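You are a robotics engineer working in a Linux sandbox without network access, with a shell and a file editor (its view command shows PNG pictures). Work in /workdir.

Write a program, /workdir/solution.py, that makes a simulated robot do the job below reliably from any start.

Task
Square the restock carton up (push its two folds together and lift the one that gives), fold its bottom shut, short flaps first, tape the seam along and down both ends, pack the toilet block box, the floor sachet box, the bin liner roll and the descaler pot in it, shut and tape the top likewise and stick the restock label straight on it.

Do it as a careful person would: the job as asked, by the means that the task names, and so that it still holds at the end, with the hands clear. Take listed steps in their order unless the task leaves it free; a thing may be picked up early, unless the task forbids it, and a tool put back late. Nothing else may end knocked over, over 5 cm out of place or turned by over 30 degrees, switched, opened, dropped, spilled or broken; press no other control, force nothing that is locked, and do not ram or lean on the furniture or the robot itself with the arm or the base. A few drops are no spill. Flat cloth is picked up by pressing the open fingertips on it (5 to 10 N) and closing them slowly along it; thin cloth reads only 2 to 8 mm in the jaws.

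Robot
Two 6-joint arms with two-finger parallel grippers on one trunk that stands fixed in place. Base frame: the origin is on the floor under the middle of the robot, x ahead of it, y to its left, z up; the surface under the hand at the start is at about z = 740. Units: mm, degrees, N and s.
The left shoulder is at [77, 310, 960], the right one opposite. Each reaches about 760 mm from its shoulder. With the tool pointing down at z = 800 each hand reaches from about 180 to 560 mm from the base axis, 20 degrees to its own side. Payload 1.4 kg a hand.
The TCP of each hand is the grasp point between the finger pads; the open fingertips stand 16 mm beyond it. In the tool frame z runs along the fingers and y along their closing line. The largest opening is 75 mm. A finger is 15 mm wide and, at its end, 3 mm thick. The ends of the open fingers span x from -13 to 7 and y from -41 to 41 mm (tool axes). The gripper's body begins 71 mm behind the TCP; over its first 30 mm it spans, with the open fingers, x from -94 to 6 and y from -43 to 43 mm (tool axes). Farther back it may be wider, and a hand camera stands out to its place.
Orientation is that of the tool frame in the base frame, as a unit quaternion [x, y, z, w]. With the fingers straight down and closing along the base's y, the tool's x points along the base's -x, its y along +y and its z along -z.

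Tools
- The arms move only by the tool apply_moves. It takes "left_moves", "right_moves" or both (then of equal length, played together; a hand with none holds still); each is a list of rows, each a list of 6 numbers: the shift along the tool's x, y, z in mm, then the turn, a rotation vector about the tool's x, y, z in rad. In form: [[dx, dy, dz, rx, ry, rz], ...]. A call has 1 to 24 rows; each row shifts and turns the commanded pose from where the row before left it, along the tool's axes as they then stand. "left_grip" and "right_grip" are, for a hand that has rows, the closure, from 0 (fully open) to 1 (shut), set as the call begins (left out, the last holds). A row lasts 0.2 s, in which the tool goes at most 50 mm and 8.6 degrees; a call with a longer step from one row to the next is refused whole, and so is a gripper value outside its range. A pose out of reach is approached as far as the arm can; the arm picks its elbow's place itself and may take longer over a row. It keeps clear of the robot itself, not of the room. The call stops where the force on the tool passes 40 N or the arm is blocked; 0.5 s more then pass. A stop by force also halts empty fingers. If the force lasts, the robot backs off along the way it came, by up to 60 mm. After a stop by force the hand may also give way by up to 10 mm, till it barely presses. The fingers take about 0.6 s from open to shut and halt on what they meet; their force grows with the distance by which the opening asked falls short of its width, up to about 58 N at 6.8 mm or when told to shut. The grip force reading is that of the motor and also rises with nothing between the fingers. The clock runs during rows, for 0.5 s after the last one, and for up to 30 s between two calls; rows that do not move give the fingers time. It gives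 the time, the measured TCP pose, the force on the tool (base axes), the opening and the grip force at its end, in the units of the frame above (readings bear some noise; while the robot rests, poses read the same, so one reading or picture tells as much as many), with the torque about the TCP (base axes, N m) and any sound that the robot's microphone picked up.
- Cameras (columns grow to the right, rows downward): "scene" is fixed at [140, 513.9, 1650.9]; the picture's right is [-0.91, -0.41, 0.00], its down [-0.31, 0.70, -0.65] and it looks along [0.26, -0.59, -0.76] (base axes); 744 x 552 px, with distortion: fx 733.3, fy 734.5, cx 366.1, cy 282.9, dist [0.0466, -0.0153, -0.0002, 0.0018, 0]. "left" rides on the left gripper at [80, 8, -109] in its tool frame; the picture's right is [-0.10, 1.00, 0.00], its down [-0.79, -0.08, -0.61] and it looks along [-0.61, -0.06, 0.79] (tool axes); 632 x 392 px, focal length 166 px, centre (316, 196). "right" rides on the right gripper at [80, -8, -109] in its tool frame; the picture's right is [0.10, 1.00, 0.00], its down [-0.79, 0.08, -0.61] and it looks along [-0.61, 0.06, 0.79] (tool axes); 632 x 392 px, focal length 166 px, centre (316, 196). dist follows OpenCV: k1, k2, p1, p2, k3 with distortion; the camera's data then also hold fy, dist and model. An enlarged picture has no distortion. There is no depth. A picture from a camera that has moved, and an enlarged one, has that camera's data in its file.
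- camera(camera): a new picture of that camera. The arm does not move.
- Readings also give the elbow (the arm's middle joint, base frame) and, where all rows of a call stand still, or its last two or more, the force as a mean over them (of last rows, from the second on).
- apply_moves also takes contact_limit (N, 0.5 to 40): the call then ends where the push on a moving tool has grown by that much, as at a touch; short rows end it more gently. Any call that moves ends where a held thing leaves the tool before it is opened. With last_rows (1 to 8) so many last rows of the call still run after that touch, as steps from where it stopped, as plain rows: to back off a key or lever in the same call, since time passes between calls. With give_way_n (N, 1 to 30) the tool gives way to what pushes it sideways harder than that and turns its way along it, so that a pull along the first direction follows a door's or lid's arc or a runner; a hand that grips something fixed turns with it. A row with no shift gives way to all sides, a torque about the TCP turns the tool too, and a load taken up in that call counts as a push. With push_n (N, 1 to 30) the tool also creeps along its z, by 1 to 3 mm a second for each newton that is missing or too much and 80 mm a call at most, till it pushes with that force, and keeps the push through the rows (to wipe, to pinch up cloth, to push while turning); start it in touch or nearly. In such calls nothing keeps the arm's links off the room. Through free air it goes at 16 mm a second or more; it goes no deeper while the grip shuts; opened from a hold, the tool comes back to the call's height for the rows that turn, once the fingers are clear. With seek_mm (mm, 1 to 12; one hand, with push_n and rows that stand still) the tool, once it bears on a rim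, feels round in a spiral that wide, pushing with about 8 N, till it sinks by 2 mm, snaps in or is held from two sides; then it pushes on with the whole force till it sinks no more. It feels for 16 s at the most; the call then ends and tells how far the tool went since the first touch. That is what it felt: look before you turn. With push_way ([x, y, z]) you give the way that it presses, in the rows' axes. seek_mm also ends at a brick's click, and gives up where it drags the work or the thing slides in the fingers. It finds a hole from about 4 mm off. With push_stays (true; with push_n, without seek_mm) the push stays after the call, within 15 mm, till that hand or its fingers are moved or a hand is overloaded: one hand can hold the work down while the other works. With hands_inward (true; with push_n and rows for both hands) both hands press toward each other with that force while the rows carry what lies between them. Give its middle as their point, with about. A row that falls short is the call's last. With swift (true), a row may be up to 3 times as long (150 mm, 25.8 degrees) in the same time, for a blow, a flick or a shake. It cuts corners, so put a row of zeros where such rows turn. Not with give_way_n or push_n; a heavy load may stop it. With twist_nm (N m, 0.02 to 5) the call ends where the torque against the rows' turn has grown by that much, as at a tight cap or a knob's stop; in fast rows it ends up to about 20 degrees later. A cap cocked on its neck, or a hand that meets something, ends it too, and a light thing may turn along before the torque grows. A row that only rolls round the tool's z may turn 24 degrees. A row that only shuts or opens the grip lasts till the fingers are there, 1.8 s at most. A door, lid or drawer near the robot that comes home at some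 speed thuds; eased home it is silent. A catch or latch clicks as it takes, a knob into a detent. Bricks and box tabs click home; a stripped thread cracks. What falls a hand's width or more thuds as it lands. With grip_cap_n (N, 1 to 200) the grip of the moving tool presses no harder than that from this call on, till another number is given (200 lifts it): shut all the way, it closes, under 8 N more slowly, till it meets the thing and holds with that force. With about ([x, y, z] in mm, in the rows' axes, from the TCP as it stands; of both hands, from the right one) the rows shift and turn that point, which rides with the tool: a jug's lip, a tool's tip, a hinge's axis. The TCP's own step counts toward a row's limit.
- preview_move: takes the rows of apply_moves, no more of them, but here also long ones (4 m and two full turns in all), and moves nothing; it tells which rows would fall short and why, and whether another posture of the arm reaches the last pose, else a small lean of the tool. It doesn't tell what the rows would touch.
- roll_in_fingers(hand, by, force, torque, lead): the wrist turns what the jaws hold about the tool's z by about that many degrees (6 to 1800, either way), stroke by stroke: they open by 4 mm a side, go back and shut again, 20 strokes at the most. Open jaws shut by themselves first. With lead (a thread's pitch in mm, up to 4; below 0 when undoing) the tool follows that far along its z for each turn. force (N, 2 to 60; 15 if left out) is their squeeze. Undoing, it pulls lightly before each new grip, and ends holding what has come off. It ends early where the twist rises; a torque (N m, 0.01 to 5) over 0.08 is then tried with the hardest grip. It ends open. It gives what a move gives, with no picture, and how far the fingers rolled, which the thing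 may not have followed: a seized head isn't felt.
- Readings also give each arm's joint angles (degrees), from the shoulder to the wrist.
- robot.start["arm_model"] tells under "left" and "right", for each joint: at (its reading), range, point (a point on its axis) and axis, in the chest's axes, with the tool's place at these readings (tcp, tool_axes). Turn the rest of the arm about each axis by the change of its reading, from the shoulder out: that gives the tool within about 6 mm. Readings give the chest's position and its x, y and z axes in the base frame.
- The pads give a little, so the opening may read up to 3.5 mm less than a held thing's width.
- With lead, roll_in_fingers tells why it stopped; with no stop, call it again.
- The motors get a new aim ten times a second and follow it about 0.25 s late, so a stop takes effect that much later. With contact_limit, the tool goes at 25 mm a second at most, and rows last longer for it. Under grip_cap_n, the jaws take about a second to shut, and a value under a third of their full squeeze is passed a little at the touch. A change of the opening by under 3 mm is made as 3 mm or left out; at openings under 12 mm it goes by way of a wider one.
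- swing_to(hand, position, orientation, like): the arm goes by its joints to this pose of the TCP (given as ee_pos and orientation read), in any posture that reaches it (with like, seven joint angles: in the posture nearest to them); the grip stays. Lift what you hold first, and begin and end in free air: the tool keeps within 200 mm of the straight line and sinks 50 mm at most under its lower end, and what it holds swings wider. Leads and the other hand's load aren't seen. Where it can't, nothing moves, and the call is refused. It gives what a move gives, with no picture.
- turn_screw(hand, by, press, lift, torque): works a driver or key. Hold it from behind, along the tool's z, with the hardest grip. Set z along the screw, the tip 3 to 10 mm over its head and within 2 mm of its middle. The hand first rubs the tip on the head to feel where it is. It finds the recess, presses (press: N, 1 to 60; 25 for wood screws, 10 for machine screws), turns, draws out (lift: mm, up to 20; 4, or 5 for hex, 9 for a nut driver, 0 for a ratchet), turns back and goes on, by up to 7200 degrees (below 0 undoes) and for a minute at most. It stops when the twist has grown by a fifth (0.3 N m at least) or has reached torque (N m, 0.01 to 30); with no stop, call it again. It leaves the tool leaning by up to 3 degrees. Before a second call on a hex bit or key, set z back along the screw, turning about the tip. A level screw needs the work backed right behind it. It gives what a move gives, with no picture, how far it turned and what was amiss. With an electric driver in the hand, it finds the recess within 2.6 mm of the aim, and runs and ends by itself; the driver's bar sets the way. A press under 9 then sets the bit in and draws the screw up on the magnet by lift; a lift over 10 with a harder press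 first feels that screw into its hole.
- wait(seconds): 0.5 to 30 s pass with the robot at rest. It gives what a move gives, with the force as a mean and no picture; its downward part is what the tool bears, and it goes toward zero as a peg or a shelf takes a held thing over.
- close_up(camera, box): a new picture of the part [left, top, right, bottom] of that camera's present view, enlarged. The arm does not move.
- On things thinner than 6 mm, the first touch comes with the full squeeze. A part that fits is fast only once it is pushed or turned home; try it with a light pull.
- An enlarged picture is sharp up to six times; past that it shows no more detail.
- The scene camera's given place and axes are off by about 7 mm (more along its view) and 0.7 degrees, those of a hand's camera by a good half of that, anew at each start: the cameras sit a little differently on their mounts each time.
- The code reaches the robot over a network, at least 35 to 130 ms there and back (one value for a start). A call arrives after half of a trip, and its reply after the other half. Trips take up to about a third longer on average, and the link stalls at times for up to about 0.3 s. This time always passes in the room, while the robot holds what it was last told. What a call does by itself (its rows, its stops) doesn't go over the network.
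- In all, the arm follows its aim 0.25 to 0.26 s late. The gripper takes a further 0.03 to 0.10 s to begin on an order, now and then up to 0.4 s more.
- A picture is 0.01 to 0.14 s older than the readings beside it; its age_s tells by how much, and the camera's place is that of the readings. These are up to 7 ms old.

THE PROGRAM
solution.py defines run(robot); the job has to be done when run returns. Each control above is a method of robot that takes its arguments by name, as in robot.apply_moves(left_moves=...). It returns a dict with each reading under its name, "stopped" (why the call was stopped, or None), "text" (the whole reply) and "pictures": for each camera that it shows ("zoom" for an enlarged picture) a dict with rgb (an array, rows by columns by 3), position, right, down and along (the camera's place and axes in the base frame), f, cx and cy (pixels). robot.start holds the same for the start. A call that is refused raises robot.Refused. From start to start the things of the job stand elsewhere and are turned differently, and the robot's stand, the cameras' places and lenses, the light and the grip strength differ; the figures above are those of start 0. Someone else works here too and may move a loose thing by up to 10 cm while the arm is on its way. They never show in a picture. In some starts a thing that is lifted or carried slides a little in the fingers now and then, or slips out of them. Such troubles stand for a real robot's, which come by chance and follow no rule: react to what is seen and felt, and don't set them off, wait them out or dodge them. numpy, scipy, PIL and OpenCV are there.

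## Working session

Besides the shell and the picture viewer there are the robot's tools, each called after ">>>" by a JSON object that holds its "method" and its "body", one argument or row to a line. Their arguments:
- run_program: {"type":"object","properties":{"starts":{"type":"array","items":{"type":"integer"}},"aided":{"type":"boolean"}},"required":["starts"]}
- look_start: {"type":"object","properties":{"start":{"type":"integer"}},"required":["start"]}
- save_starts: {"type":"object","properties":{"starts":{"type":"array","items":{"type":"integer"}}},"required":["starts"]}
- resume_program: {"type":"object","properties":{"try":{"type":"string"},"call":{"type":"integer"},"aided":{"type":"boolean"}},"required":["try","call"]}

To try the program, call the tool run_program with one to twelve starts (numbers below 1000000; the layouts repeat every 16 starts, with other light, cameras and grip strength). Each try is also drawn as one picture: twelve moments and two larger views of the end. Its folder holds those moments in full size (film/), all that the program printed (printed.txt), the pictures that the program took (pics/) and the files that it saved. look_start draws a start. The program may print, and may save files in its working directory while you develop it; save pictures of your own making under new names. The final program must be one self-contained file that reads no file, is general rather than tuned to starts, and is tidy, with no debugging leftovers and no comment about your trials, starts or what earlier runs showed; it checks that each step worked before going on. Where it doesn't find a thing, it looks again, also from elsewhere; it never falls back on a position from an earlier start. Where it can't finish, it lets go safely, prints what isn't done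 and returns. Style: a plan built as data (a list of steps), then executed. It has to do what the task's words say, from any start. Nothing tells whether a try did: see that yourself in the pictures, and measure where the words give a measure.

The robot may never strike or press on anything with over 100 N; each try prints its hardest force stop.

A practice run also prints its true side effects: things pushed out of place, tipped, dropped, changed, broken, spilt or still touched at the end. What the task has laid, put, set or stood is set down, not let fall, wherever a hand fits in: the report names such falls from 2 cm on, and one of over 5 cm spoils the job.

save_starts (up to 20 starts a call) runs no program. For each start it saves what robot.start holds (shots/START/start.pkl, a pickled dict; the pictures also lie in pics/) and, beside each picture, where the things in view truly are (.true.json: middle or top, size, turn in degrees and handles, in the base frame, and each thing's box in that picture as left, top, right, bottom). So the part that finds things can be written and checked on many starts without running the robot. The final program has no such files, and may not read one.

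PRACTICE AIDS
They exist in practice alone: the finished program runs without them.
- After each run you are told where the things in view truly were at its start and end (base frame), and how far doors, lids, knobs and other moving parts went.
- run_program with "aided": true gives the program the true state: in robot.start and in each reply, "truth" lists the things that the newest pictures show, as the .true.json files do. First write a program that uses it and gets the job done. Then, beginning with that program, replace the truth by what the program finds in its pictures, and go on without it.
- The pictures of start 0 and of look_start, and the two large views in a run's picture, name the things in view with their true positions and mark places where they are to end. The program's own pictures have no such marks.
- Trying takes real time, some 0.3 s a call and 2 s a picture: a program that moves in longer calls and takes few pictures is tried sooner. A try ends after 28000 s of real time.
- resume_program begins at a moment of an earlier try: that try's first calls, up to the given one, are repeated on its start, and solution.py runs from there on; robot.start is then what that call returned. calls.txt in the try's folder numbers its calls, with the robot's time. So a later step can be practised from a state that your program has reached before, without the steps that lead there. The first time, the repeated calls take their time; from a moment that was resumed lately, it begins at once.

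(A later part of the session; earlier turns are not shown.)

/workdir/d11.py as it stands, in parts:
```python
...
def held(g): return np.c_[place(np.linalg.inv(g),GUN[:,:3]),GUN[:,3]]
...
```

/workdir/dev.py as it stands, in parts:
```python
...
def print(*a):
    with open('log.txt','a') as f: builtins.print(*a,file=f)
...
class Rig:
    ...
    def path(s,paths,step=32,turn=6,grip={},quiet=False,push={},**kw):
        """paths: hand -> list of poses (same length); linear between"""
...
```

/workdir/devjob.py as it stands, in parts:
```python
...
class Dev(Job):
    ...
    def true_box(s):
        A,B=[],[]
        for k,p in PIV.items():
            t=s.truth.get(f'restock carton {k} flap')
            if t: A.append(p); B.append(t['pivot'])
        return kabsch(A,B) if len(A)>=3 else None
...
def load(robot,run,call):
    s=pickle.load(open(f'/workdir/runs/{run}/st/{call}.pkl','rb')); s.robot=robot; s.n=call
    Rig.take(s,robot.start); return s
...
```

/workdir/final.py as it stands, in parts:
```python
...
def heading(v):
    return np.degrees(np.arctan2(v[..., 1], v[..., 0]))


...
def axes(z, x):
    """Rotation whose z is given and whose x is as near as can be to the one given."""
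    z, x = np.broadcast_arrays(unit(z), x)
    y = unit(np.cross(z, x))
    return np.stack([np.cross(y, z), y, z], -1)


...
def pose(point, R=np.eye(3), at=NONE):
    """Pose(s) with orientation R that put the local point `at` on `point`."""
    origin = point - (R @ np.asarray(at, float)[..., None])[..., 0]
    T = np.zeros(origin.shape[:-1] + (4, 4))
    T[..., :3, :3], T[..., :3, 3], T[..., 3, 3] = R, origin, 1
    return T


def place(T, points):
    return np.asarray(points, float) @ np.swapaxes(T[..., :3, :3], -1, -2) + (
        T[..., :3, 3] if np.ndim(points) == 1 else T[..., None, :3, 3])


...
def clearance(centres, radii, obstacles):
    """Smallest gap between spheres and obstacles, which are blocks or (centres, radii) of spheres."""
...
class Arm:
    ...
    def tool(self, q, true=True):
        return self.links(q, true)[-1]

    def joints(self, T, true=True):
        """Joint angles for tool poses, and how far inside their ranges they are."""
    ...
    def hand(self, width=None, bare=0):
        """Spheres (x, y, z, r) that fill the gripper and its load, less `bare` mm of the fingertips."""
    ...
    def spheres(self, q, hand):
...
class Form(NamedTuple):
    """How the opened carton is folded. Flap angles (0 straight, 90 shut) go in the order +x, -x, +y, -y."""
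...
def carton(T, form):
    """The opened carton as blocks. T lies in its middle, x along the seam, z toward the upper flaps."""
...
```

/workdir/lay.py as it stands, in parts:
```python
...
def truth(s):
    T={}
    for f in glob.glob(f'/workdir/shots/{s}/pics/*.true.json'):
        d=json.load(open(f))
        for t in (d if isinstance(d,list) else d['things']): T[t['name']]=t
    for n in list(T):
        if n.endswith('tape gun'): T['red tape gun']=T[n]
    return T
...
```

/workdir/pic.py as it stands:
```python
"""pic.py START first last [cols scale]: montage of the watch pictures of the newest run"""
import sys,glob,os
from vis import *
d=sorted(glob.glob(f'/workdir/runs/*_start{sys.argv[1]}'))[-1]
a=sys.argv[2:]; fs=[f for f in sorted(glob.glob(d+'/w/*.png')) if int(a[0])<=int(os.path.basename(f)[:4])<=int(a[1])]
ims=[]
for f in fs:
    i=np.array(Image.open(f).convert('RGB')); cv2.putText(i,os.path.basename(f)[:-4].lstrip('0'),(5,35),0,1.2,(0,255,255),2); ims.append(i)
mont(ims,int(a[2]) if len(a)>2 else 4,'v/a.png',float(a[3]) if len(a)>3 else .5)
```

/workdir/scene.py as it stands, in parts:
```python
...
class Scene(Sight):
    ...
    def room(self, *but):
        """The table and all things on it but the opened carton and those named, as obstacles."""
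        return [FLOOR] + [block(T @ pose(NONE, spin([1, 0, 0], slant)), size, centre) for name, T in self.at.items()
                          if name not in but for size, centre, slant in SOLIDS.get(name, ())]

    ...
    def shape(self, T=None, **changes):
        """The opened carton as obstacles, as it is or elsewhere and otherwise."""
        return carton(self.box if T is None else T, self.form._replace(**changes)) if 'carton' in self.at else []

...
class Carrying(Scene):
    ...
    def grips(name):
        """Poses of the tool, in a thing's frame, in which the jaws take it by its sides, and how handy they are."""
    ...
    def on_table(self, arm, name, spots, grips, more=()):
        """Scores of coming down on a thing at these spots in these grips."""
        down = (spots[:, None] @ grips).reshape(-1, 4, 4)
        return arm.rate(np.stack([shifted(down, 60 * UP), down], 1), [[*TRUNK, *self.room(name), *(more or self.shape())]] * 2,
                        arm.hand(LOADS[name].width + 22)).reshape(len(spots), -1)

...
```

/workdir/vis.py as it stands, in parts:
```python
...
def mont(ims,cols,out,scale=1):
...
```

```bash
cd /workdir && cat > st1.py <<'E'
import re,glob,sys,numpy as np
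num=lambda s:np.array(re.findall(r'-?\d+\.?\d*',s),float)
for f in sorted(glob.glob(f'runs/{sys.argv[1]}_*/log.txt')):
    L=open(f).read().split('\n'); k=None; see=None
    for i,l in enumerate(L):
        if l.startswith('#####'): k=int(l.split()[1])
        if l.startswith('  see') and ' carton ' in l and 'ERR' in l:
            b=re.findall(r'\[([^\]]*)\]',l); see=num(b[0])-num(b[2])
        if l.startswith('spread #'):
            e='B' if k==5 else 'T'
            def ang(l):
                d=dict((a,int(b)) for a,b in re.findall(r'([bflr][BTW])(-?\d+)',l)); return d
            a,b=ang(L[i+1]),ang(L[i+3]); p,q=num(L[i+1].split('hd')[0]),num(L[i+3].split('hd')[0])
            er=[num(x)[0] for x in re.findall(r'err \[([^\]]*)\]',l)]
            print(f[9:16],k,'b/f',a.get('b'+e),a.get('f'+e),'rest',b.get('b'+e),b.get('f'+e),'W',b.get('lW',b.get('rW')),'shift',(p-see)[:2] if len(p)==3 else '',(q-see) if len(q)==3 else '','err',*er)
E
python3 st1.py 074; echo; python3 st1.py 075
```

```text
start49 5 b/f -39 -24 rest -17 -9 W 86 shift [3. 1.] [1. 0. 1.] err 19.0 -8.0
start50 5 b/f -46 -13 rest -21 -2 W 85 shift [-8.  1.] [-9.  0.  1.] err 23.0 -9.0
start50 14 b/f -14 -45 rest -1 -20 W 88 shift [-2. -1.] [-7. -1.  0.] err 27.0 -6.0
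start52 5 b/f -33 -32 rest -14 -13 W 87 shift [5. 0.] [ 1. -1.  0.] err 17.0 -11.0
start52 14 b/f -15 -47 rest -2 -21 W 92 shift [1. 2.] [-1.  1.  0.] err 27.0 -9.0
start53 5 b/f -49 -15 rest -22 -2 W 84 shift [-2. -1.] [-6. -2.  1.] err 25.0 -7.0
start53 14 b/f -19 -46 rest -6 -21 W 88 shift [0. 5.] [-5.  3.  1.] err 25.0 -5.0
start54 5 b/f -50 -16 rest -22 -4 W 86 shift [-1. -1.] [-2. -1.  0.] err 23.0 -5.0
start54 14 b/f -15 -48 rest -1 -22 W 88 shift [-5.  2.] [-6.  1.  1.] err 22.0 -7.0
start55 5 b/f -46 -14 rest -20 -2 W 86 shift [-4. -2.] [-9. -1.  0.] err 27.0 -6.0
start55 14 b/f -15 -46 rest -2 -21 W 88 shift [-4.  5.] [-8.  3.  0.] err 27.0 -5.0
start57 5 b/f -48 -15 rest -22 -2 W 86 shift [-2. -2.] [-7. -2.  0.] err 23.0 -4.0
start57 14 b/f -15 -41 rest -1 -18 W 88 shift [ 0. -1.] [-5. -6.  0.] err 27.0 -6.0
start59 5 b/f -44 -14 rest -19 -1 W 84 shift [ 2. -4.] [-3. -4.  0.] err 27.0 -6.0
start61 5 b/f -45 -15 rest -20 -2 W 84 shift [1. 0.] [-15.  -2.  -1.] err 25.0 -6.0
start62 5 b/f -46 -15 rest -21 -2 W 84 shift [-1.  0.] [-6.  0.  0.] err 25.0 -4.0
start62 14 b/f -23 -44 rest -8 -19 W 88 shift [3. 4.] [0. 3. 1.] err 24.0 -1.0
start63 5 b/f -48 -13 rest -22 -2 W 84 shift [-8. -1.] [-12.   1.   0.] err 24.0 -5.0
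start63 14 b/f -14 -44 rest -1 -19 W 88 shift [-3.  4.] [-6.  2.  1.] err 26.0 -5.0

start64 5 b/f -23 -10 rest -17 -6 W 74 shift [-70. -26.] [-109.  -24.    1.] err -38.0 17.0
start64 5 b/f -60 -20 rest -22 -6 W 86 shift [-55.  -2.] [-54.  -6.   8.] err -19.0 15.0
start65 5 b/f -24 -2 rest -6 2 W 87 shift [-71.  -4.] [-30.  -8.   6.] err -6.0 14.0
start65 14 b/f -13 -21 rest -1 -2 W 91 shift [-49. -30.] [-53. -45.  -1.] err -26.0 21.0
start67 5 b/f -50 -42 rest -22 -16 W 83 shift [-2. -1.] [-4.  0.  1.] err 5.0 -2.0
start67 14 b/f -46 -50 rest -21 -23 W 88 shift [-1.  3.] [-2.  3.  1.] err -1.0 4.0
start68 5 b/f -55 -41 rest -24 -15 W 84 shift [-5. -3.] [-3. -1.  1.] err 4.0 7.0
start68 14 b/f -22 -40 rest 1 3 W 88 shift [-26. -20.] [-67. -35.   0.] err -9.0 22.0
start68 20 b/f -48 -52 rest -20 -24 W 88 shift [-2. -1.] [-1. -1.  0.] err -0.0 15.0
start69 5 b/f -51 -38 rest -18 -12 W 85 shift [-21.  -5.] [-21.  -1.   7.] err -11.0 15.0
start70 5 b/f -52 -49 rest -23 -18 W 83 shift [-2.  0.] [-4.  1.  1.] err 0.0 1.0
start70 14 b/f -46 -46 rest -21 -21 W 88 shift [6. 2.] [2. 1. 0.] err 0.0 7.0
start72 5 b/f -50 -9 rest -18 2 W 87 shift [-43.  -7.] [-36.  -2.   6.] err -8.0 15.0
start74 5 b/f -56 -42 rest -19 -13 W 81 shift [-10.   0.] [-28.   2.   8.] err -1.0 9.0
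start74 5 b/f -56 -51 rest -22 -19 W 81 shift [-7. -1.] [0. 1. 0.] err -5.0 7.0
start74 14 b/f -29 -45 rest -9 -15 W 88 shift [-32. -11.] [-17.  -9.   5.] err -13.0 17.0
start75 5 b/f -54 -39 rest -25 -14 W 84 shift [-11.  -3.] [-6.  2.  1.] err -1.0 6.0
start75 14 b/f -48 -50 rest -20 -24 W 92 shift [-2. -1.] [-6. -2.  0.] err -3.0 6.0
start76 5 b/f -54 -46 rest -25 -17 W 83 shift [-7. -1.] [-2.  3.  1.] err -3.0 7.0
start76 14 b/f -55 -49 rest -26 -22 W 88 shift [4. 0.] [4. 0. 1.] err -15.0 1.0
start77 5 b/f -55 -42 rest -25 -15 W 83 shift [-9. -1.] [-6.  2.  2.] err -1.0 8.0
start77 14 b/f -11 -24 rest 0 -10 W 88 shift [-65.  -8.] [-90. -25.   0.] err -16.0 18.0
start79 5 b/f -51 -45 rest -23 -17 W 83 shift [-2. -2.] [-2.  1. -1.] err 2.0 2.0
start79 14 b/f -46 -50 rest -21 -23 W 88 shift [-6.  3.] [-10.   1.   1.] err 1.0 5.0
```

```bash
cd /workdir && cat > st2.py <<'E'
import re,glob,sys,numpy as np
for f in sorted(glob.glob(f'runs/{sys.argv[1]}_*/log.txt')):
    L=open(f).read().split('\n'); o=''
    for i,l in enumerate(L):
        l=re.sub(r' +',' ',l).replace('[ ','[').replace('. ',' ').replace('.]',']')
        if l.startswith('#####'): k=int(l.split()[1]); e='B' if k<12 else 'T'
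        d=lambda: ' '.join(a+b for a,b in re.findall(r'([bflr]['+e+r'])(-?\d+)',L[i+1]))+' '+' '.join(re.findall(r'lW\d+',L[i+1]))
        if l.startswith(' lag'): o+=l[4:]
        if l.startswith('free') and k in(6,21): o+=' free '+d()
        if l.startswith('barred'): o+=' bar'+re.findall(r'err (\[[^\]]*\])',l)[1]
        if l.startswith('bent') and k in (7,22): o+=' bent'+re.findall(r'err (\[[^\]]*\])',l)[0]+'\n'+' '*7
    print(f[9:16],o.rstrip())
E
python3 st2.py 074;python3 st2.py 075
```

```text
start49  [2.7 8.1] [-3.6 -11.5] free bB-17 fB-6 lB73 lW88 bar[-0 0 -1] bent[-0 -1 -0]
start50  [4.1 4.7] [-6.6 -8.4] free bB-21 fB-1 lB72 rB70 lW88 bar[5 2 2] bent[6 0 1]
        [2 4.8] [1.6 -0.7] free bT-1 fT-20 lT68 rT66 lW88 bar[-2 -0 -1] bent[-1 1 -0]
start52  [5.9 6.1] [28.3 -6.9] free bB-14 fB-10 lB61 rB73 lW88 bar[6 -4 17] bent[27 -3 46]
start53  [4.6 5.8] [-5.6 -11.9] free bB-22 fB-2 lB71 rB71 lW88 bar[3 4 -2] bent[1 1 -1]
        [5.7 2.1] [-2.7 0 ] free bT-6 fT-21 lT68 rT68 lW88 bar[0 1 -7] bent[0 4 -1]
start54  [4.1 7.1] [-11 -8.7] free bB-22 fB-3 lB69 rB71 lW88 bar[1 4 2] bent[7 -1 1]
        [5.2 5.4] [-1.4 -0.5] free bT-1 fT-22 lT68 rT66 lW88 bar[-1 -4 -1] bent[1 2 -0]
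start55  [5 6.3] [-1.8 -7.7] free bB-20 fB1 lB79 rB69 lW88 bar[4 -0 0] bent[4 1 2]
        [3.4 4 ] [-0.7 2.2] free bT-2 fT-21 lT68 rT66 lW88 bar[-1 2 2] bent[-4 0 -0]
start57  [4.3 5 ] [-6.5 -9.7] free bB-22 fB-1 lB71 rB70 lW88 bar[4 3 2] bent[2 -0 -2]
        [2.8 7.1] [-2.1 0.1] free bT-1 fT-18 lT68 rT67 lW88 bar[1 -1 0] bent[-1 -1 -2]
start58 
start59  [6.5 7.6] [-3.9 -11.6] free bB-19 fB-1 lB69 rB72 lW88 bar[4 2 7] bent[5 1 2]
start61  [-0.5 -2.9] [25.6 21.3] free bB-20 fB7 lB-7 rB37 lW73
start62  [3.5 3.4] [-7.3 -6.3] free bB-20 fB1 lB85 rB69 lW88 bar[2 4 3] bent[8 1 1]
        [3.6 3.8] [-1.2 -1.7] free bT-8 fT-19 lT68 rT67 lW88 bar[-0 -0 -3] bent[2 1 -1]
start63  [5 5.7] [-5.8 -10.7] free bB-22 fB-1 lB72 rB70 lW88 bar[3 2 2] bent[2 -1 -2]
        [1.9 4.5] [2 -2.7] free bT-1 fT-19 lT68 rT66 lW88 bar[-2 -1 -2] bent[-2 -0 -2]
start64  [4.5 5.8] [48.4 35.2] bar[5 5 16] bent[32 -10 75]
start65  [2.3 10.2] [34.2 -0.8] free bB-13 fB1 lB59 rB71 lW88 bar[11 1 15] bent[9 -9 2]
        [8 2.8] [1.2 2.4] free bT-4 fT-2 lT69 rT67 lW91 bar[-1 -2 1] bent[-4 1 -1]
start67  [3.9 6.8] [-5.7 -9.7] free bB-22 fB-17 lB71 rB70 lW88 bar[0 -2 -4] bent[2 2 1]
        [3.8 4.5] [-1.2 0.2] free bT-21 fT-22 lT68 rT67 lW88 bar[-1 -3 -1] bent[1 0 0]
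start68  [4.5 6.8] [-0.3 -8.6] free bB-24 fB-15 lB71 rB70 lW88 bar[-4 -3 -2] bent[-1 1 1]
        [20.6 21 ] [2 4.1] [3.9 3.5] free bT-20 fT-24 lT68 rT66 lW88 bar[-1 -1 -0] bent[-6 2 -1]
start69  [4.4 4.3] [51.8 36.8] bar[1 -1 15] bent[36 -11 73]
start70  [3.8 6.7] [-8.3 -12 ] free bB-23 fB-16 lB70 rB72 lW88 bar[2 -0 -2] bent[3 1 1]
        [3.6 4.5] [-1.2 -1.9] free bT-19 fT-21 lT67 rT66 lW88 bar[-1 -1 -3] bent[4 2 0]
start72  [-16.4 -12.9] [23.8 29.6]
start74  [4.5 6 ] [-0.8 -1.4] free bB-22 fB-31 lB71 rB64 lW91 bar[-2 -0 -1] bent[-1 0 -1]
start75  [6.4 6.1] [30.9 -10.3] free bB-24 fB-17 lB62 rB72 lW88 bar[2 -6 2] bent[-2 3 2]
        [3.7 7.2] [41.9 2.2] bar[3 -18 -5] bent[-1 2 1]
start76  [2.8 5.5] [-9.5 -9.1] free bB-25 fB-15 lB71 rB70 lW88 bar[-0 1 -2] bent[0 -0 -0]
        [4.4 2.1] [1.9 0.2] free bT-26 fT-22 lT68 rT66 lW88 bar[0 1 -0] bent[-2 -1 -1]
start77  [4.4 8.9] [-7 -0.9] free bB-25 fB-22 lB72 rB64 lW89 bar[1 -3 -2] bent[-4 -1 -0]
        [5.5 5.2] [-1.1 3.2] free bT0 fT-10 lT68 rT68 lW88 bar[1 -2 5] bent[-2 -0 0]
start79  [3.8 5.9] [-4.8 3.6] free bB-23 fB-21 lB72 rB61 lW91 bar[-0 3 2] bent[-6 -1 -1]
        [3.8 5.7] [-1.4 1.4] free bT-17 fT-23 lT68 rT67 lW88 bar[1 -2 -0] bent[-2 0 -2]
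```

```bash
cd /workdir && f() { sed 's/\[ */[/g; s/\. /  /g; s/\.\]/]/g; s/  */ /g' | cut -c1-${1:-220}; }; echo 74; grep -E "gun|#####" runs/075_start74/log.txt | f 150 | head -40; echo 77; awk '/^##### 26 /{p=1} p' runs/075_start77/log.txt | grep -E "aside|>>|TROUBLE|trouble|seat" | f 330 | head -20
```

```text
74
##### 0 find the things t 0.0 call 0 cpu 0 real 0 MB 105 3473
 see 4 tape gun 24 [617 -699 769] -1 [89 56]
##### 1 make room for the carton t 57.0 call 48 cpu 78 real 484 MB 283 1428
##### 2 square the carton up t 156.0 call 89 cpu 85 real 670 MB 283 1825
##### 3 stand it bottom up t 216.3 call 118 cpu 88 real 786 MB 283 1789
##### 4 lay the tape gun ready t 259.2 call 136 cpu 103 real 878 MB 283 1760
 carry tape gun score 0.94 right [600 -600] 30
 see 19 tape gun 1 [627 -699 769] -1 [75 46] ERR [10 0 0] 0.3
##### 5 spread the long bottom flaps t 288.4 call 150 cpu 104 real 921 MB 283 1752
##### 6 fold the short bottom flaps in t 315.5 call 160 cpu 108 real 964 MB 283 1764
##### 5 spread the long bottom flaps t 383.6 call 181 cpu 148 real 1110 MB 283 1746
##### 6 fold the short bottom flaps in t 446.1 call 202 cpu 161 real 1222 MB 283 1680
##### 7 bend the near bottom flap over them t 484.6 call 218 cpu 178 real 1320 MB 283 1679
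##### 8 shut the near bottom flap t 556.5 call 252 cpu 189 real 1456 MB 283 1861
##### 9 bend the far bottom flap t 581.6 call 262 cpu 193 real 1509 MB 283 1933
##### 10 shut the far bottom flap t 605.1 call 272 cpu 194 real 1557 MB 283 1818
##### 11 tape the bottom t 622.0 call 282 cpu 195 real 1591 MB 283 1814
 see 32 tape gun 1 [591 -605 769] 31 [75 45] ERR [-1 5 0] 0.9
 see 33 tape gun 1 [592 -581 769] 38 [75 43] ERR [-0 7 0] 1.2
##### 12 lay the carton on its side t 763.2 call 353 cpu 199 real 1889 MB 283 2069
##### 13 stand it on its bottom t 827.3 call 393 cpu 207 real 1995 MB 283 2299
##### 14 spread the long top flaps t 868.2 call 410 cpu 209 real 2054 MB 283 2259
##### 15 pack the toilet block box t 909.8 call 427 cpu 213 real 2110 MB 283 2251
##### 16 pack the floor sachet box t 952.2 call 448 cpu 221 real 2182 MB 283 2264
##### 17 pack the bin liner roll t 1008.1 call 472 cpu 232 real 2300 MB 283 2238
##### 18 pack the descaler pot t 1069.1 call 502 cpu 246 real 2401 MB 283 2244
##### 19 lay the tape gun ready t 1113.0 call 523 cpu 254 real 2473 MB 288 2324
 carry tape gun score -1
PRINT Could not lay the tape gun ready: there is no place to put the tape gun.
!!!!! TROUBLE Failed('there is no place to put the tape gun') [811, 495, 353]
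##### 19 lay the tape gun ready t 1133.1 call 535 cpu 256 real 2507 MB 288 2373
 carry tape gun score -1
PRINT Could not lay the tape gun ready: there is no place to put the tape gun.
!!!!! TROUBLE Failed('there is no place to put the tape gun') [811, 495, 353]
##### 19 lay the tape gun ready t 1147.9 call 546 cpu 258 real 2534 MB 288 2354
 carry tape gun score -1
PRINT Could not lay the tape gun ready: there is no place to put the tape gun.
!!!!! TROUBLE Failed('there is no place to put the tape gun') [811, 495, 353]
##### 19 lay the tape gun ready t 1162.6 call 557 cpu 260 real 2556 MB 288 2359
 carry tape gun score -1
77
 seat [5.3 2.2 -4.4] 0.93
 seat [6.5 0.6 -4.1] 0.9
 seat [6.4 1.1 -3.9] 0.9
 aside left score 1.15
 >> 685 1449.2 ['left hand out of reach, approached as far as the arm can: row 3 (row 3: the arm would meet the other arm; short by 6.0 mm and 1.0 degrees)']
!!!!! TROUBLE Refused('it found no way there; nothing moved') [811, 622, 602, 423, 36, 402, 371, 67, 53]
trouble #686 t1449 | l [394 -54 850] err [0 0 0] F[-4 8 10] w43 | r [466 -120 1057] err [1 -3 2] F[4 -1 4] w22
 >> 692 1462.6 ['heard: snap']
 aside left score 1.15
 seat [6.6 2.2 -3.2] 0.93
 seat [8.4 0.4 0.9] 0.9
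 seat [12.8 1.1 0.3] 0.87
 aside left score 1.11
 >> 743 1563.7 ['left hand out of reach, approached as far as the arm can: row 3 (row 3: the arm would meet the other arm; short by 6.0 mm and 1.0 degrees)']
!!!!! TROUBLE Refused('it found no way there; nothing moved') [811, 622, 602, 423, 36, 402, 371, 67, 53]
trouble #744 t1564 | l [383 -52 849] err [0 0 0] F[1 -2 14] w43 | r [468 -117 1064] err [1 -3 2] F[4 -1 4] w22
 job.trouble(trouble)
 File "/workdir/devjob.py", line 24, in trouble
 if s.troubles>getattr(s,'most',6): raise Enough('enough')
```

```bash
cd /workdir && sed -n 600,604p job.py; cat > q3.py <<'E'
import sys,os; os.chdir('/tmp')
sys.path.insert(0,'/workdir')
from devjob import *
import devjob; devjob.log=print
s=pickle.load(open('/workdir/runs/075_start74/st/523.pkl','rb'))
print({k:(T[:3,3].round(),round(heading(T[:3,0]))) for k,T in s.at.items()}); print(s.at['tape gun'], s.right.held.shape, s.right.width)
print(s.on_table(s.right,'tape gun',s.at['tape gun'][None],TAPING_GRIP[None]))
g=s.grips('tape gun')[0]
print(s.on_table(s.right,'tape gun',s.at['tape gun'][None],g).round(2))
T=s.at['tape gun']@TAPING_GRIP; q,room=s.right.joints(T); print(q,room)
for i,o in enumerate([*TRUNK,*s.room('tape gun'),*s.shape()]): print(i,round(float(s.right.gap(q,s.right.hand(44),[o]))),end='; ')
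E
python3 q3.py; awk '/^##### 11 /{p=1} /^##### 12 /{p=0} p' runs/075_start74/log.txt | grep -E "seat|lowered|eased|gripped|see" | cut -c1-220; python3 pic.py 2>&1 | tail -1; ls runs/075_start75/w | tr '\n' ' '
```

```text
        if score < -0.8:
            raise Failed('the left hand has no room to hold the carton')
        self.go(left, left.aim, push=NONE)
        self.go(left, shifted(left.aim, 25 * UP + 10 * box[:3, 0]), mm=10)
        self.reach(left, shifted(hold, 25 * UP), 0)
{'table': (array([ 604., -319.,  740.]), 0), 'leaflet': (array([ 818., -362.,  873.]), -84), 'label': (array([647., -43., 815.]), -63), 'carton': (array([ 401., -142.,  793.]), 103), 'tape gun': (array([ 592., -581.,  769.]), 38)}
[[   0.8   -0.6   -0.   591.5]
 [   0.6    0.8   -0.  -580.6]
 [   0.     0.     1.   769. ]
 [   0.     0.     0.     1. ]] (0, 4) 50.8
[[0.]]
[[-1. -1. -1. -1. -1. -1. -1. -1. -1. -1. -1. -1.]]
[-55.3  71.6  44.4  64.7  78.   86.4] 6.68137298670101
0 41; 1 208; 2 93; 3 13; 4 208; 5 208; 6 208; 7 208; 8 208; 9 208; 10 208; 11 208; 12 208; 13 208; 14 208; 15 191; 16 208; 17 208; 18 208; 19 208;   see 32 tape gun 1 [ 591. -605.  769.] 31 [75. 45.] ERR [-1.  5.  0.] 0.9
gripped #288 t634 | l [390. -55. 934.] err [1. 5. 4.] F[ 0.  2. 19.] w44 | r [ 407. -676.  757.] err [-1. -1.  1.] F[ 3. -4.  1.] w22
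   seat [ 1.7  0.2 -1.9] 0.94
   seat [-1.1  3.  22.5] 0.77
lowered #299 t661 | l [389. -56. 934.] err [-0.  4.  4.] F[-2.  3. 19.] w44 | r [ 411. -676.  769.] err [-1. -3. 11.] F[-5. 13.  2.] w22
  see 33 tape gun 1 [ 592. -581.  769.] 38 [75. 43.] ERR [-0.  7.  0.] 1.2
gripped #307 t670 | l [389. -56. 934.] err [-0.  4.  4.] F[-1.  2. 18.] w44 | r [ 418. -673.  755.] err [-1.  1. -1.] F[ 3. -4.  2.] w22
   seat [ 2.3  1.1 -3.2] 0.93
   seat [ 0.2  2.6 -2.3] 0.89
   seat [ 0.   3.4 -2.4] 0.88
   seat [ 0.2  3.2 -2.4] 0.88
   seat [ 0.8  2.6 -2.8] 0.88
lowered #347 t755 | l [303. 451. 988.] err [-1. -1.  1.] F[2. 1. 1.] w0 | r [ 419. -679.  764.] err [-0. -5.  8.] F[-1.  2. -0.] w22
  see 34 carton 1 [ 447. -122.  876.] 137 [63. 35.] ERR [ 1.  3. -0.] 1.1
IndexError: list index out of range
0054 gripped.png 0060 lowered.png 0070 gripped.png 0075 lowered.png 0096 lifted.png 0101 pressed.png 0103 over.png 0116 pinched.png 0119 tipped.png 0131 gripped.png 0136 lowered.png 0155 spread.png 0157 free.png 0166 short in.png 0168 short in.png 0170 free.png 0184 barred.png 0188 bent.png 0192 turned.png 0202 near shut.png 0214 bent.png 0225 held.png 0235 gripped.png 0256 half.png 0271 taped.png 0280 lowered.png 0286 taped2.png 0295 clamped 252.png 0298 clamped 252.png 0314 clamped 241.png 0317 clamped 241.png 0320 clamped 241.png 0323 set down.png 0342 pinched.png 0345 tipped.png 0367 spread.png 0369 free.png 0377 gripped.png 0384 lowered.png 0388 packed.png 0396 gripped.png 0403 lowered.png 0407 packed.png 0415 trouble.png 0435 gripped.png 0438 trouble.png 0460 gripped.png 0466 lowered.png 0479 trouble.png 0499 gripped.png 0505 lowered.png 0509 packed.png 0521 gripped.png 0532 lowered.png 0536 packed.png 0545 short in.png 0547 short in.png 0548 trouble.png 0571 barred.png 0575 bent.png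 0579 turned.png 0588 near shut.png 0598 bent.png 0608 held.png 0617 gripped.png 0638 half.png 0654 taped.png 0662 lowered.png 0668 taped2.png 0674 gripped.png 0679 lowered.png 0692 clamped 249.png 0695 clamped 251.png 0712 pinched.png 0714 peeled.png 0720 over.png 0723 laid.png 0730 opened.png 0732 let go.png 0763 dabbed.png 
```

```bash
cd /workdir && python3 - <<'E'
from vis import mont
import cv2
fs=['075_start75/w/0166 short in','075_start75/w/0168 short in','075_start75/w/0547 short in','075_start76/w/%s'%[f[:-4] for f in sorted(__import__('os').listdir('runs/075_start76/w')) if 'short' in f][1]]
mont([cv2.imread('runs/'+f+'.png')[...,::-1] for f in fs],2,'v/a.png',1)
E
f() { sed 's/\[ */[/g; s/\. /  /g; s/\.\]/]/g; s/  */ /g' | cut -c1-${1:-220}; }; for s in 75 65 76; do awk '/^##### (6|21) /{p=1} /^##### (7|22) /{p=0} p' runs/075_start$s/log.txt | grep -E -A1 "astride|short in" | grep -v "^--" | f 170; done
```

```text
 astride both score 0.41 [1 -9 4] [5 8 4] [-0 10 3] [7 -5 5]
 see 20 carton 2 [455 -129 876] 98 [64 35] ERR [2 0 -0] 1.9
short in #166 t342 | l [431 -54 991] err [-4 7 -1] F[-6 9 0] w36 | r [481 -212 989] err [3 -6 1] F[6 -5 4] w36
 [455 -134 876] hd 97 z [-1 1 -100] bB-25 bW93 fB-14 fT1 lB23 lT0 lW87 rB25 rW87
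short in #168 t347 | l [430 -98 930] err [-2 -14 28] F[-7 -0 9] w36 | r [461 -193 887] err [-6 -6 -9] F[2 1 6] w36
 [461 -128 876] hd 88 z [-0 0 -100] bB-25 bT8 bW92 fB-20 fT-7 lB99 lW88 rB140 rW88
 astride both score 0.34 [1 -9 4] [3 9 4] [-1 9 5] [6 -6 6]
 see 61 carton 2 [457 -129 793] 100 [62 26] ERR [2 -1 0] -0.0
short in #545 t1079 | l [433 -50 908] err [-5 4 -1] F[-6 7 2] w36 | r [461 -212 906] err [0 -9 -2] F[2 -7 2] w36
 [454 -127 792] hd 100 z [1 -0 100] bB90 bT-20 bW88 fT-24 lB90 lT26 lW92 rT21 rW92
short in #547 t1083 | l [426 -111 851] err [-14 -34 30] F[-9 -3 10] w35 | r [448 -184 819] err [-3 -2 3] F[-2 2 7] w35
 [452 -128 793] hd 99 z [-0 -0 100] bB90 bT-14 bW88 fB90 lB90 lT94 lW92 rT125 rW92
 astride both score 0.41 [1 -9 4] [5 8 4] [-0 10 3] [7 -5 5]
 see 20 carton 2 [445 -138 876] 95 [59 37] ERR [11 -4 -0] 3.0
short in #218 t484 | l [458 -56 993] err [10 4 1] F[-6 12 -1] w36 | r [500 -212 993] err [6 -8 5] F[7 -6 5] w36
 [443 -146 876] hd 99 z [2 2 -100] bB-6 bT2 bW74 fB-3 lB16 lT0 lW106 rB19 rW106
short in #220 t489 | l [447 -94 935] err [0 -11 33] F[1 -3 15] w36 | r [487 -185 896] err [4 -1 -0] F[0 2 4] w36
 [439 -128 881] hd 95 z [1 -4 -100] bB-14 bT2 bW90 fB4 lB98 lT0 lW90 rB135 rW90
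 astride both score 0.5 [-1 -9 4] [6 6 5] [1 9 4] [6 -7 4]
 see 56 carton 2 [458 -131 793] 101 [71 28] ERR [-2 -3 1] -0.0
short in #569 t1215 | l [438 -52 906] err [-5 9 -1] F[-8 11 1] w36 | r [468 -213 907] err [-3 -5 -2] F[5 -6 3] w36
 [459 -129 792] hd 101 z [0 0 100] bT-4 bW89 fT-2 lB90 lT22 lW91 rB90 rT21 rW91
short in #571 t1220 | l [435 -82 819] err [-5 2 3] F[2 -4 6] w35 | r [453 -192 822] err [-5 -4 4] F[2 1 8] w35
 [459 -128 792] hd 101 z [0 -0 100] bB90 bT-4 bW89 fB90 fT-2 lB90 lT126 lW91 rT125
 astride both score 0.51 [-1 -9 4] [6 7 4] [1 9 3] [6 -6 5]
 see 22 carton 2 [444 -134 876] 96 [65 39] ERR [5 -1 -0] 2.0
short in #181 t354 | l [421 -54 990] err [-3 3 -0] F[-6 8 -0] w36 | r [461 -209 991] err [4 -6 0] F[2 -6 2] w36
 [441 -133 876] hd 94 z [0 0 -100] bB-25 bW96 fB-17 lB26 lT0 lW84 rB26 rT0 rW84
short in #183 t358 | l [416 -74 893] err [-6 5 -7] F[7 -6 5] w36 | r [443 -189 891] err [-3 -5 -8] F[-4 1 2] w36
 [441 -128 876] hd 93 z [-0 -0 -100] bW93 fB-15 fT-1 lB135 lT0 lW87 rB135 rT0 rW87
 astride both score 0.5 [-1 -9 4] [6 6 5] [1 9 4] [6 -7 4]
 see 55 carton 2 [443 -142 793] 101 [65 23] ERR [3 1 1] 0.6
short in #477 t962 | l [419 -66 907] err [-1 5 -1] F[-5 8 1] w36 | r [451 -222 906] err [1 -4 -3] F[6 -7 2] w36
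 [440 -142 792] hd 100 z [0 -0 100] bT-26 bW92 fT-22 lB90 lT24 lW88 rB90 rT25 rW88
short in #479 t967 | l [418 -95 817] err [0 -1 2] F[1 -2 4] w36 | r [437 -200 818] err [-1 -1 1] F[-0 2 8] w35
 [440 -142 793] hd 100 z [-0 0 100] bB90 bW92 fB90 lB90 lT125 lW88 rB90 rT125 rW88
```

View /workdir/v/a.png

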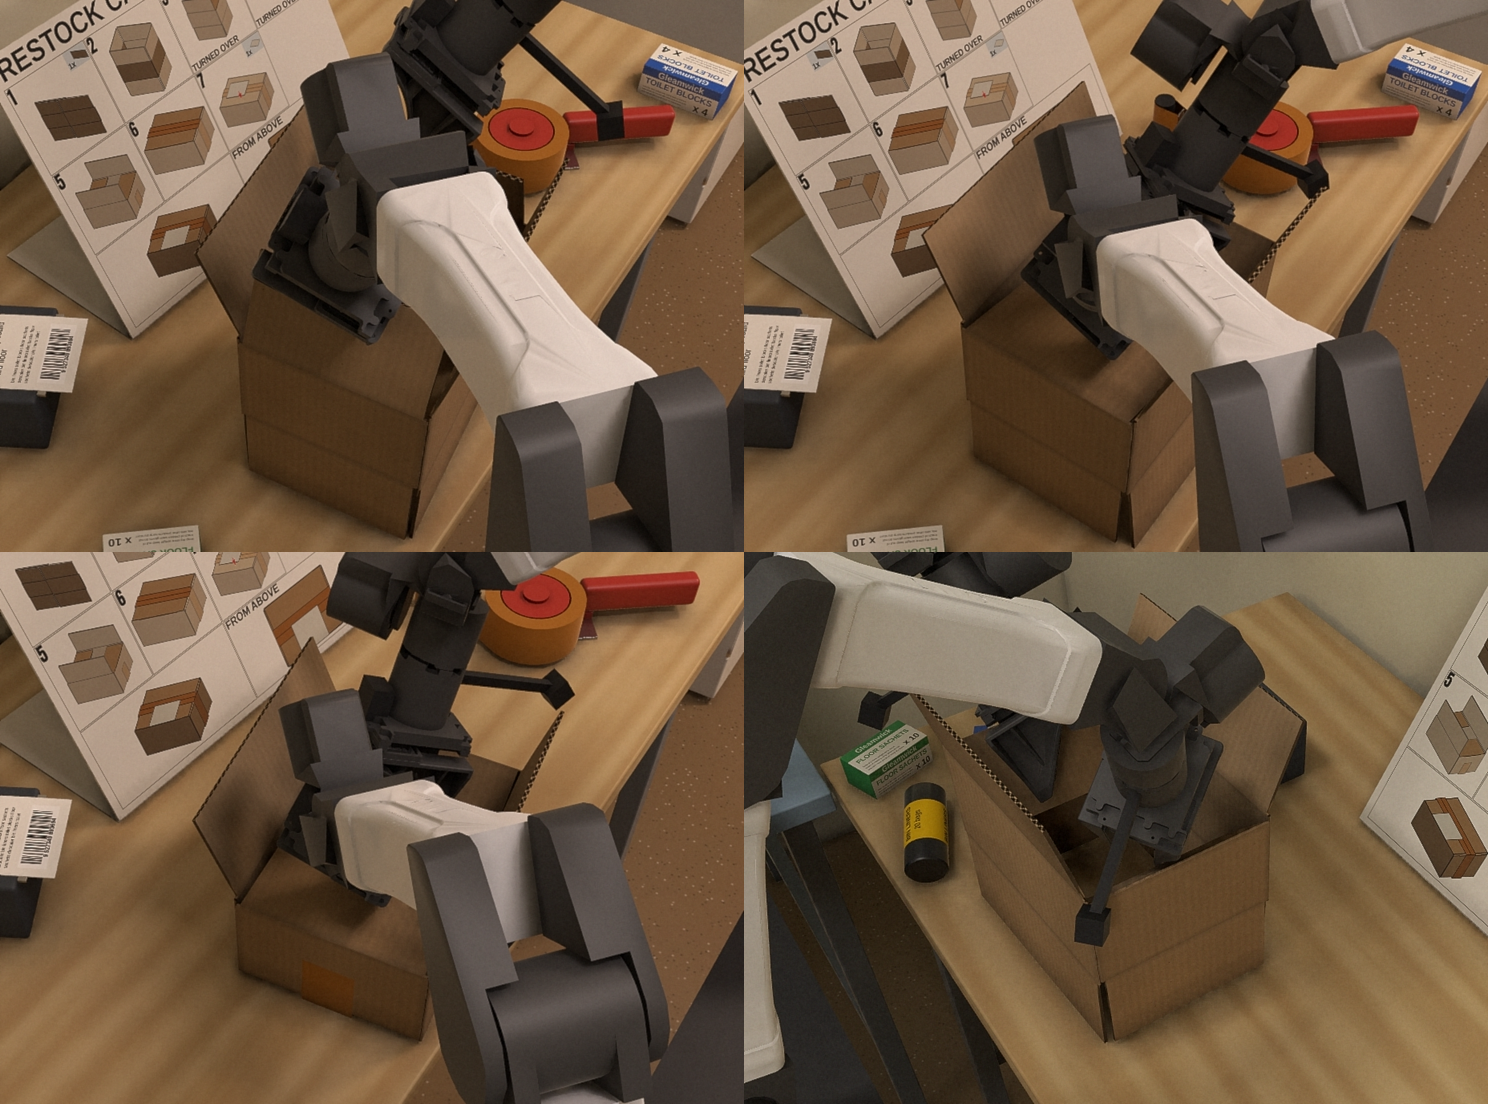

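```bash
cd /workdir && for d in runs/07[45]*; do awk -v d=${d##*_start} '/^##### /{k=$2} /astride/&&(k==6||k==21){a=$0} /^ +lag/{n++; if(n%2==0||1) if(a!=""){c[a]++; if(c[a]==2) print d,k,a,$0}}' $d/log.txt; done | sed 's/\[ */[/g; s/\. /  /g; s/\.\]/]/g; s/  */ /g; s/astride both score//' | sort -k7,9 | cut -c1-110
cat > q3.py <<'E'
import sys,os; os.chdir('/tmp')
sys.path.insert(0,'/workdir')
from devjob import *
for run,n in (('075_start75',168),('075_start75',547),('075_start76',183),('074_start52',None)):
    if n is None: n=int([f for f in sorted(os.listdir(f'/workdir/runs/{run}/w')) if 'short' in f][1][:4])
    s=pickle.load(open(f'/workdir/runs/{run}/st/{n}.pkl','rb')); a=s.left
    T=s.true_box(); x=T[:3,0]*np.sign(T[:3,0]@s.box[:3,0]); B=pose(T[:3,3],axes(UP,x))
    e='bottom' if B[2,3]>850 else 'top'
    ang={k.split()[2]:t['now'] for k,t in s.truth.items() if k.endswith(e+' flap')}
    near,far=(ang.get('front',-15),ang.get('back',-22)) if e=='bottom' else (ang.get('back',-15),ang.get('front',-22))
    bl=carton(B,Form((ang.get('left',120),ang.get('right',120),near,far)))
    print(run,n,ang)
    for tag,q in (('now',a.q),('aim',a.joints(a.aim)[0])):
        c,r=a.spheres(q,a.hand(36)); print(' ',tag,'tool axes in box',(B[:3,:3].T@a.tool(q)[:3,:3]).T.round(1).tolist())
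        for i in (0,1,6,7,9,10):
            g=np.array([clearance(c[k:k+1],r[k:k+1],[bl[i]]) for k in range(len(r))]); k=g.argmin()
            if g[k]<12: print('    blk',i,round(float(g[k])),'sphere',k,(place(np.linalg.inv(a.tool(q)),c[k])).round(),r[k])
E
python3 q3.py
```

```text
75 21  0.34 [1 -9 4] [3 9 4] [-1 9 5] [6 -6 6] lag [41.9 2.2]
59 6  0.42 [1 -9 4] [4 8 4] [-1 9 3] [7 -5 5] lag [-3.9 -11.6]
70 6  0.42 [1 -9 4] [4 8 4] [-1 9 3] [7 -5 5] lag [-8.3 -12 ]
53 21  0.53 [1 -9 3] [5 7 5] [-0 9 4] [6 -7 4] lag [-2.7 0 ]
52 6  0.4 [0 -9 5] [5 8 4] [-0 10 3] [7 -5 5] lag [28.3 -6.9]
53 6  0.4 [0 -9 5] [5 8 4] [2 9 4] [7 -5 5] lag [-5.6 -11.9]
54 6  0.41 [1 -9 4] [5 8 4] [-0 10 3] [7 -5 5] lag [-11 -8.7]
55 6  0.41 [1 -9 4] [5 8 4] [-0 10 3] [7 -5 5] lag [-1.8 -7.7]
57 6  0.41 [1 -9 4] [5 8 4] [1 9 5] [7 -5 5] lag [-6.5 -9.7]
61 6  0.4 [0 -9 5] [5 8 4] [2 9 4] [7 -5 5] lag [25.6 21.3]
62 6  0.41 [1 -9 4] [5 8 4] [-0 10 3] [7 -5 5] lag [-7.3 -6.3]
64 6  0.41 [1 -9 4] [5 8 4] [1 9 5] [7 -5 5] lag [48.4 35.2]
65 6  0.41 [1 -9 4] [5 8 4] [-0 10 3] [7 -5 5] lag [34.2 -0.8]
67 6  0.4 [-1 -9 4] [5 8 4] [-0 10 3] [7 -5 5] lag [-5.7 -9.7]
68 6  0.41 [1 -9 4] [5 8 4] [-0 10 3] [7 -5 5] lag [-0.3 -8.6]
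69 6  0.41 [1 -9 4] [5 8 4] [-0 10 3] [7 -5 5] lag [51.8 36.8]
74 6  0.39 [1 -9 4] [5 8 4] [0 10 3] [7 -5 5] lag [-0.8 -1.4]
75 6  0.41 [1 -9 4] [5 8 4] [-0 10 3] [7 -5 5] lag [30.9 -10.3]
55 21  0.53 [-3 8 5] [6 -7 4] [-0 9 4] [5 -6 6] lag [-0.7 2.2]
68 21  0.53 [-3 8 5] [6 -7 4] [-0 9 4] [5 -6 6] lag [3.9 3.5]
50 21  0.52 [1 -9 3] [6 6 5] [-1 9 4] [6 -7 4] lag [1.6 -0.7]
54 21  0.52 [1 -9 3] [6 6 5] [-1 9 4] [6 -7 4] lag [-1.4 -0.5]
62 21  0.52 [-1 -9 3] [6 6 5] [-1 9 4] [6 -7 4] lag [-1.2 -1.7]
63 21  0.52 [-1 -9 3] [6 6 5] [-1 9 4] [6 -7 4] lag [2 -2.7]
65 21  0.5 [-1 -9 4] [6 6 5] [1 9 4] [6 -7 4] lag [1.2 2.4]
67 21  0.51 [-1 -9 3] [6 6 5] [-1 9 4] [6 -7 4] lag [-1.2 0.2]
70 21  0.5 [-1 -9 5] [6 6 5] [-1 9 4] [6 -7 4] lag [-1.2 -1.9]
76 21  0.5 [-1 -9 4] [6 6 5] [1 9 4] [6 -7 4] lag [1.9 0.2]
77 21  0.52 [-1 -9 3] [6 6 5] [-1 9 4] [6 -7 4] lag [-1.1 3.2]
79 21  0.52 [1 -9 3] [6 6 5] [-1 9 4] [6 -7 4] lag [-1.4 1.4]
49 6  0.5 [1 -9 4] [6 7 4] [-0 10 3] [6 -6 5] lag [-3.6 -11.5]
50 6  0.49 [-1 -9 4] [6 7 4] [2 9 4] [6 -6 5] lag [-6.6 -8.4]
57 21  0.51 [-1 -9 4] [6 7 4] [-0 9 3] [6 -6 5] lag [-2.1 0.1]
63 6  0.5 [-1 -9 5] [6 7 4] [1 9 4] [6 -6 5] lag [-5.8 -10.7]
72 6  0.53 [-0 -9 4] [6 7 4] [1 9 3] [7 -6 5] lag [23.8 29.6]
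76 6  0.51 [-1 -9 4] [6 7 4] [1 9 3] [6 -6 5] lag [-9.5 -9.1]
77 6  0.5 [1 -9 4] [6 7 4] [-0 10 3] [6 -6 5] lag [-7 -0.9]
79 6  0.51 [1 -9 4] [6 7 4] [-0 10 3] [6 -6 5] lag [-4.8 3.6]
075_start75 168 {'right': 139.5, 'left': 98.7, 'front': -20.3, 'back': -24.6}
  now tool axes in box [[0.0, 0.9, -0.4], [0.8, -0.2, -0.5], [-0.6, -0.3, -0.8]]
    blk 1 4 sphere 13 [ 2. 20. 12.] 3.0
    blk 7 4 sphere 55 [  35.    8. -127.] 9.0
  aim tool axes in box [[0.1, 0.9, -0.4], [0.9, -0.2, -0.4], [-0.5, -0.3, -0.8]]
    blk 1 -7 sphere 27 [  1.  24. -20.] 6.5
    blk 7 -3 sphere 55 [  35.    8. -127.] 9.0
075_start75 547 {'right': 125.4, 'left': 93.7, 'back': -14.5}
  now tool axes in box [[0.0, 1.0, -0.2], [0.8, -0.2, -0.6], [-0.6, -0.2, -0.8]]
    blk 1 0 sphere 13 [ 2. 19. 12.] 3.0
    blk 7 0 sphere 53 [  87.    8. -123.] 21.0
  aim tool axes in box [[0.1, 1.0, -0.3], [0.8, -0.2, -0.5], [-0.5, -0.2, -0.8]]
    blk 0 6 sphere 37 [ -1.  28. -40.] 11.0
    blk 1 -7 sphere 25 [-14.  24. -20.] 6.5
    blk 7 5 sphere 53 [  87.    8. -123.] 21.0
075_start76 183 {'right': 135.3, 'left': 134.7, 'front': -14.9}
  now tool axes in box [[0.3, 0.8, -0.4], [0.8, -0.5, -0.3], [-0.5, -0.2, -0.8]]
    blk 0 3 sphere 37 [ -1.  28. -40.] 11.0
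    blk 1 1 sphere 37 [ -1.  28. -40.] 11.0
  aim tool axes in box [[0.3, 0.8, -0.5], [0.8, -0.5, -0.3], [-0.5, -0.3, -0.8]]
    blk 0 10 sphere 37 [ -1.  28. -40.] 11.0
    blk 1 9 sphere 37 [ -1.  28. -40.] 11.0
074_start52 151 {'right': 137.4, 'left': 102.3, 'front': -10.9, 'back': -13.6}
  now tool axes in box [[0.1, 0.9, -0.4], [0.8, -0.3, -0.5], [-0.6, -0.3, -0.8]]
    blk 1 2 sphere 13 [ 2. 20. 12.] 3.0
    blk 7 1 sphere 55 [  35.    8. -127.] 9.0
  aim tool axes in box [[0.1, 0.9, -0.4], [0.8, -0.3, -0.4], [-0.5, -0.3, -0.8]]
    blk 0 9 sphere 37 [ -1.  28. -40.] 11.0
    blk 1 -8 sphere 27 [  1.  24. -20.] 6.5
    blk 7 7 sphere 55 [  35.    8. -127.] 9.0
```

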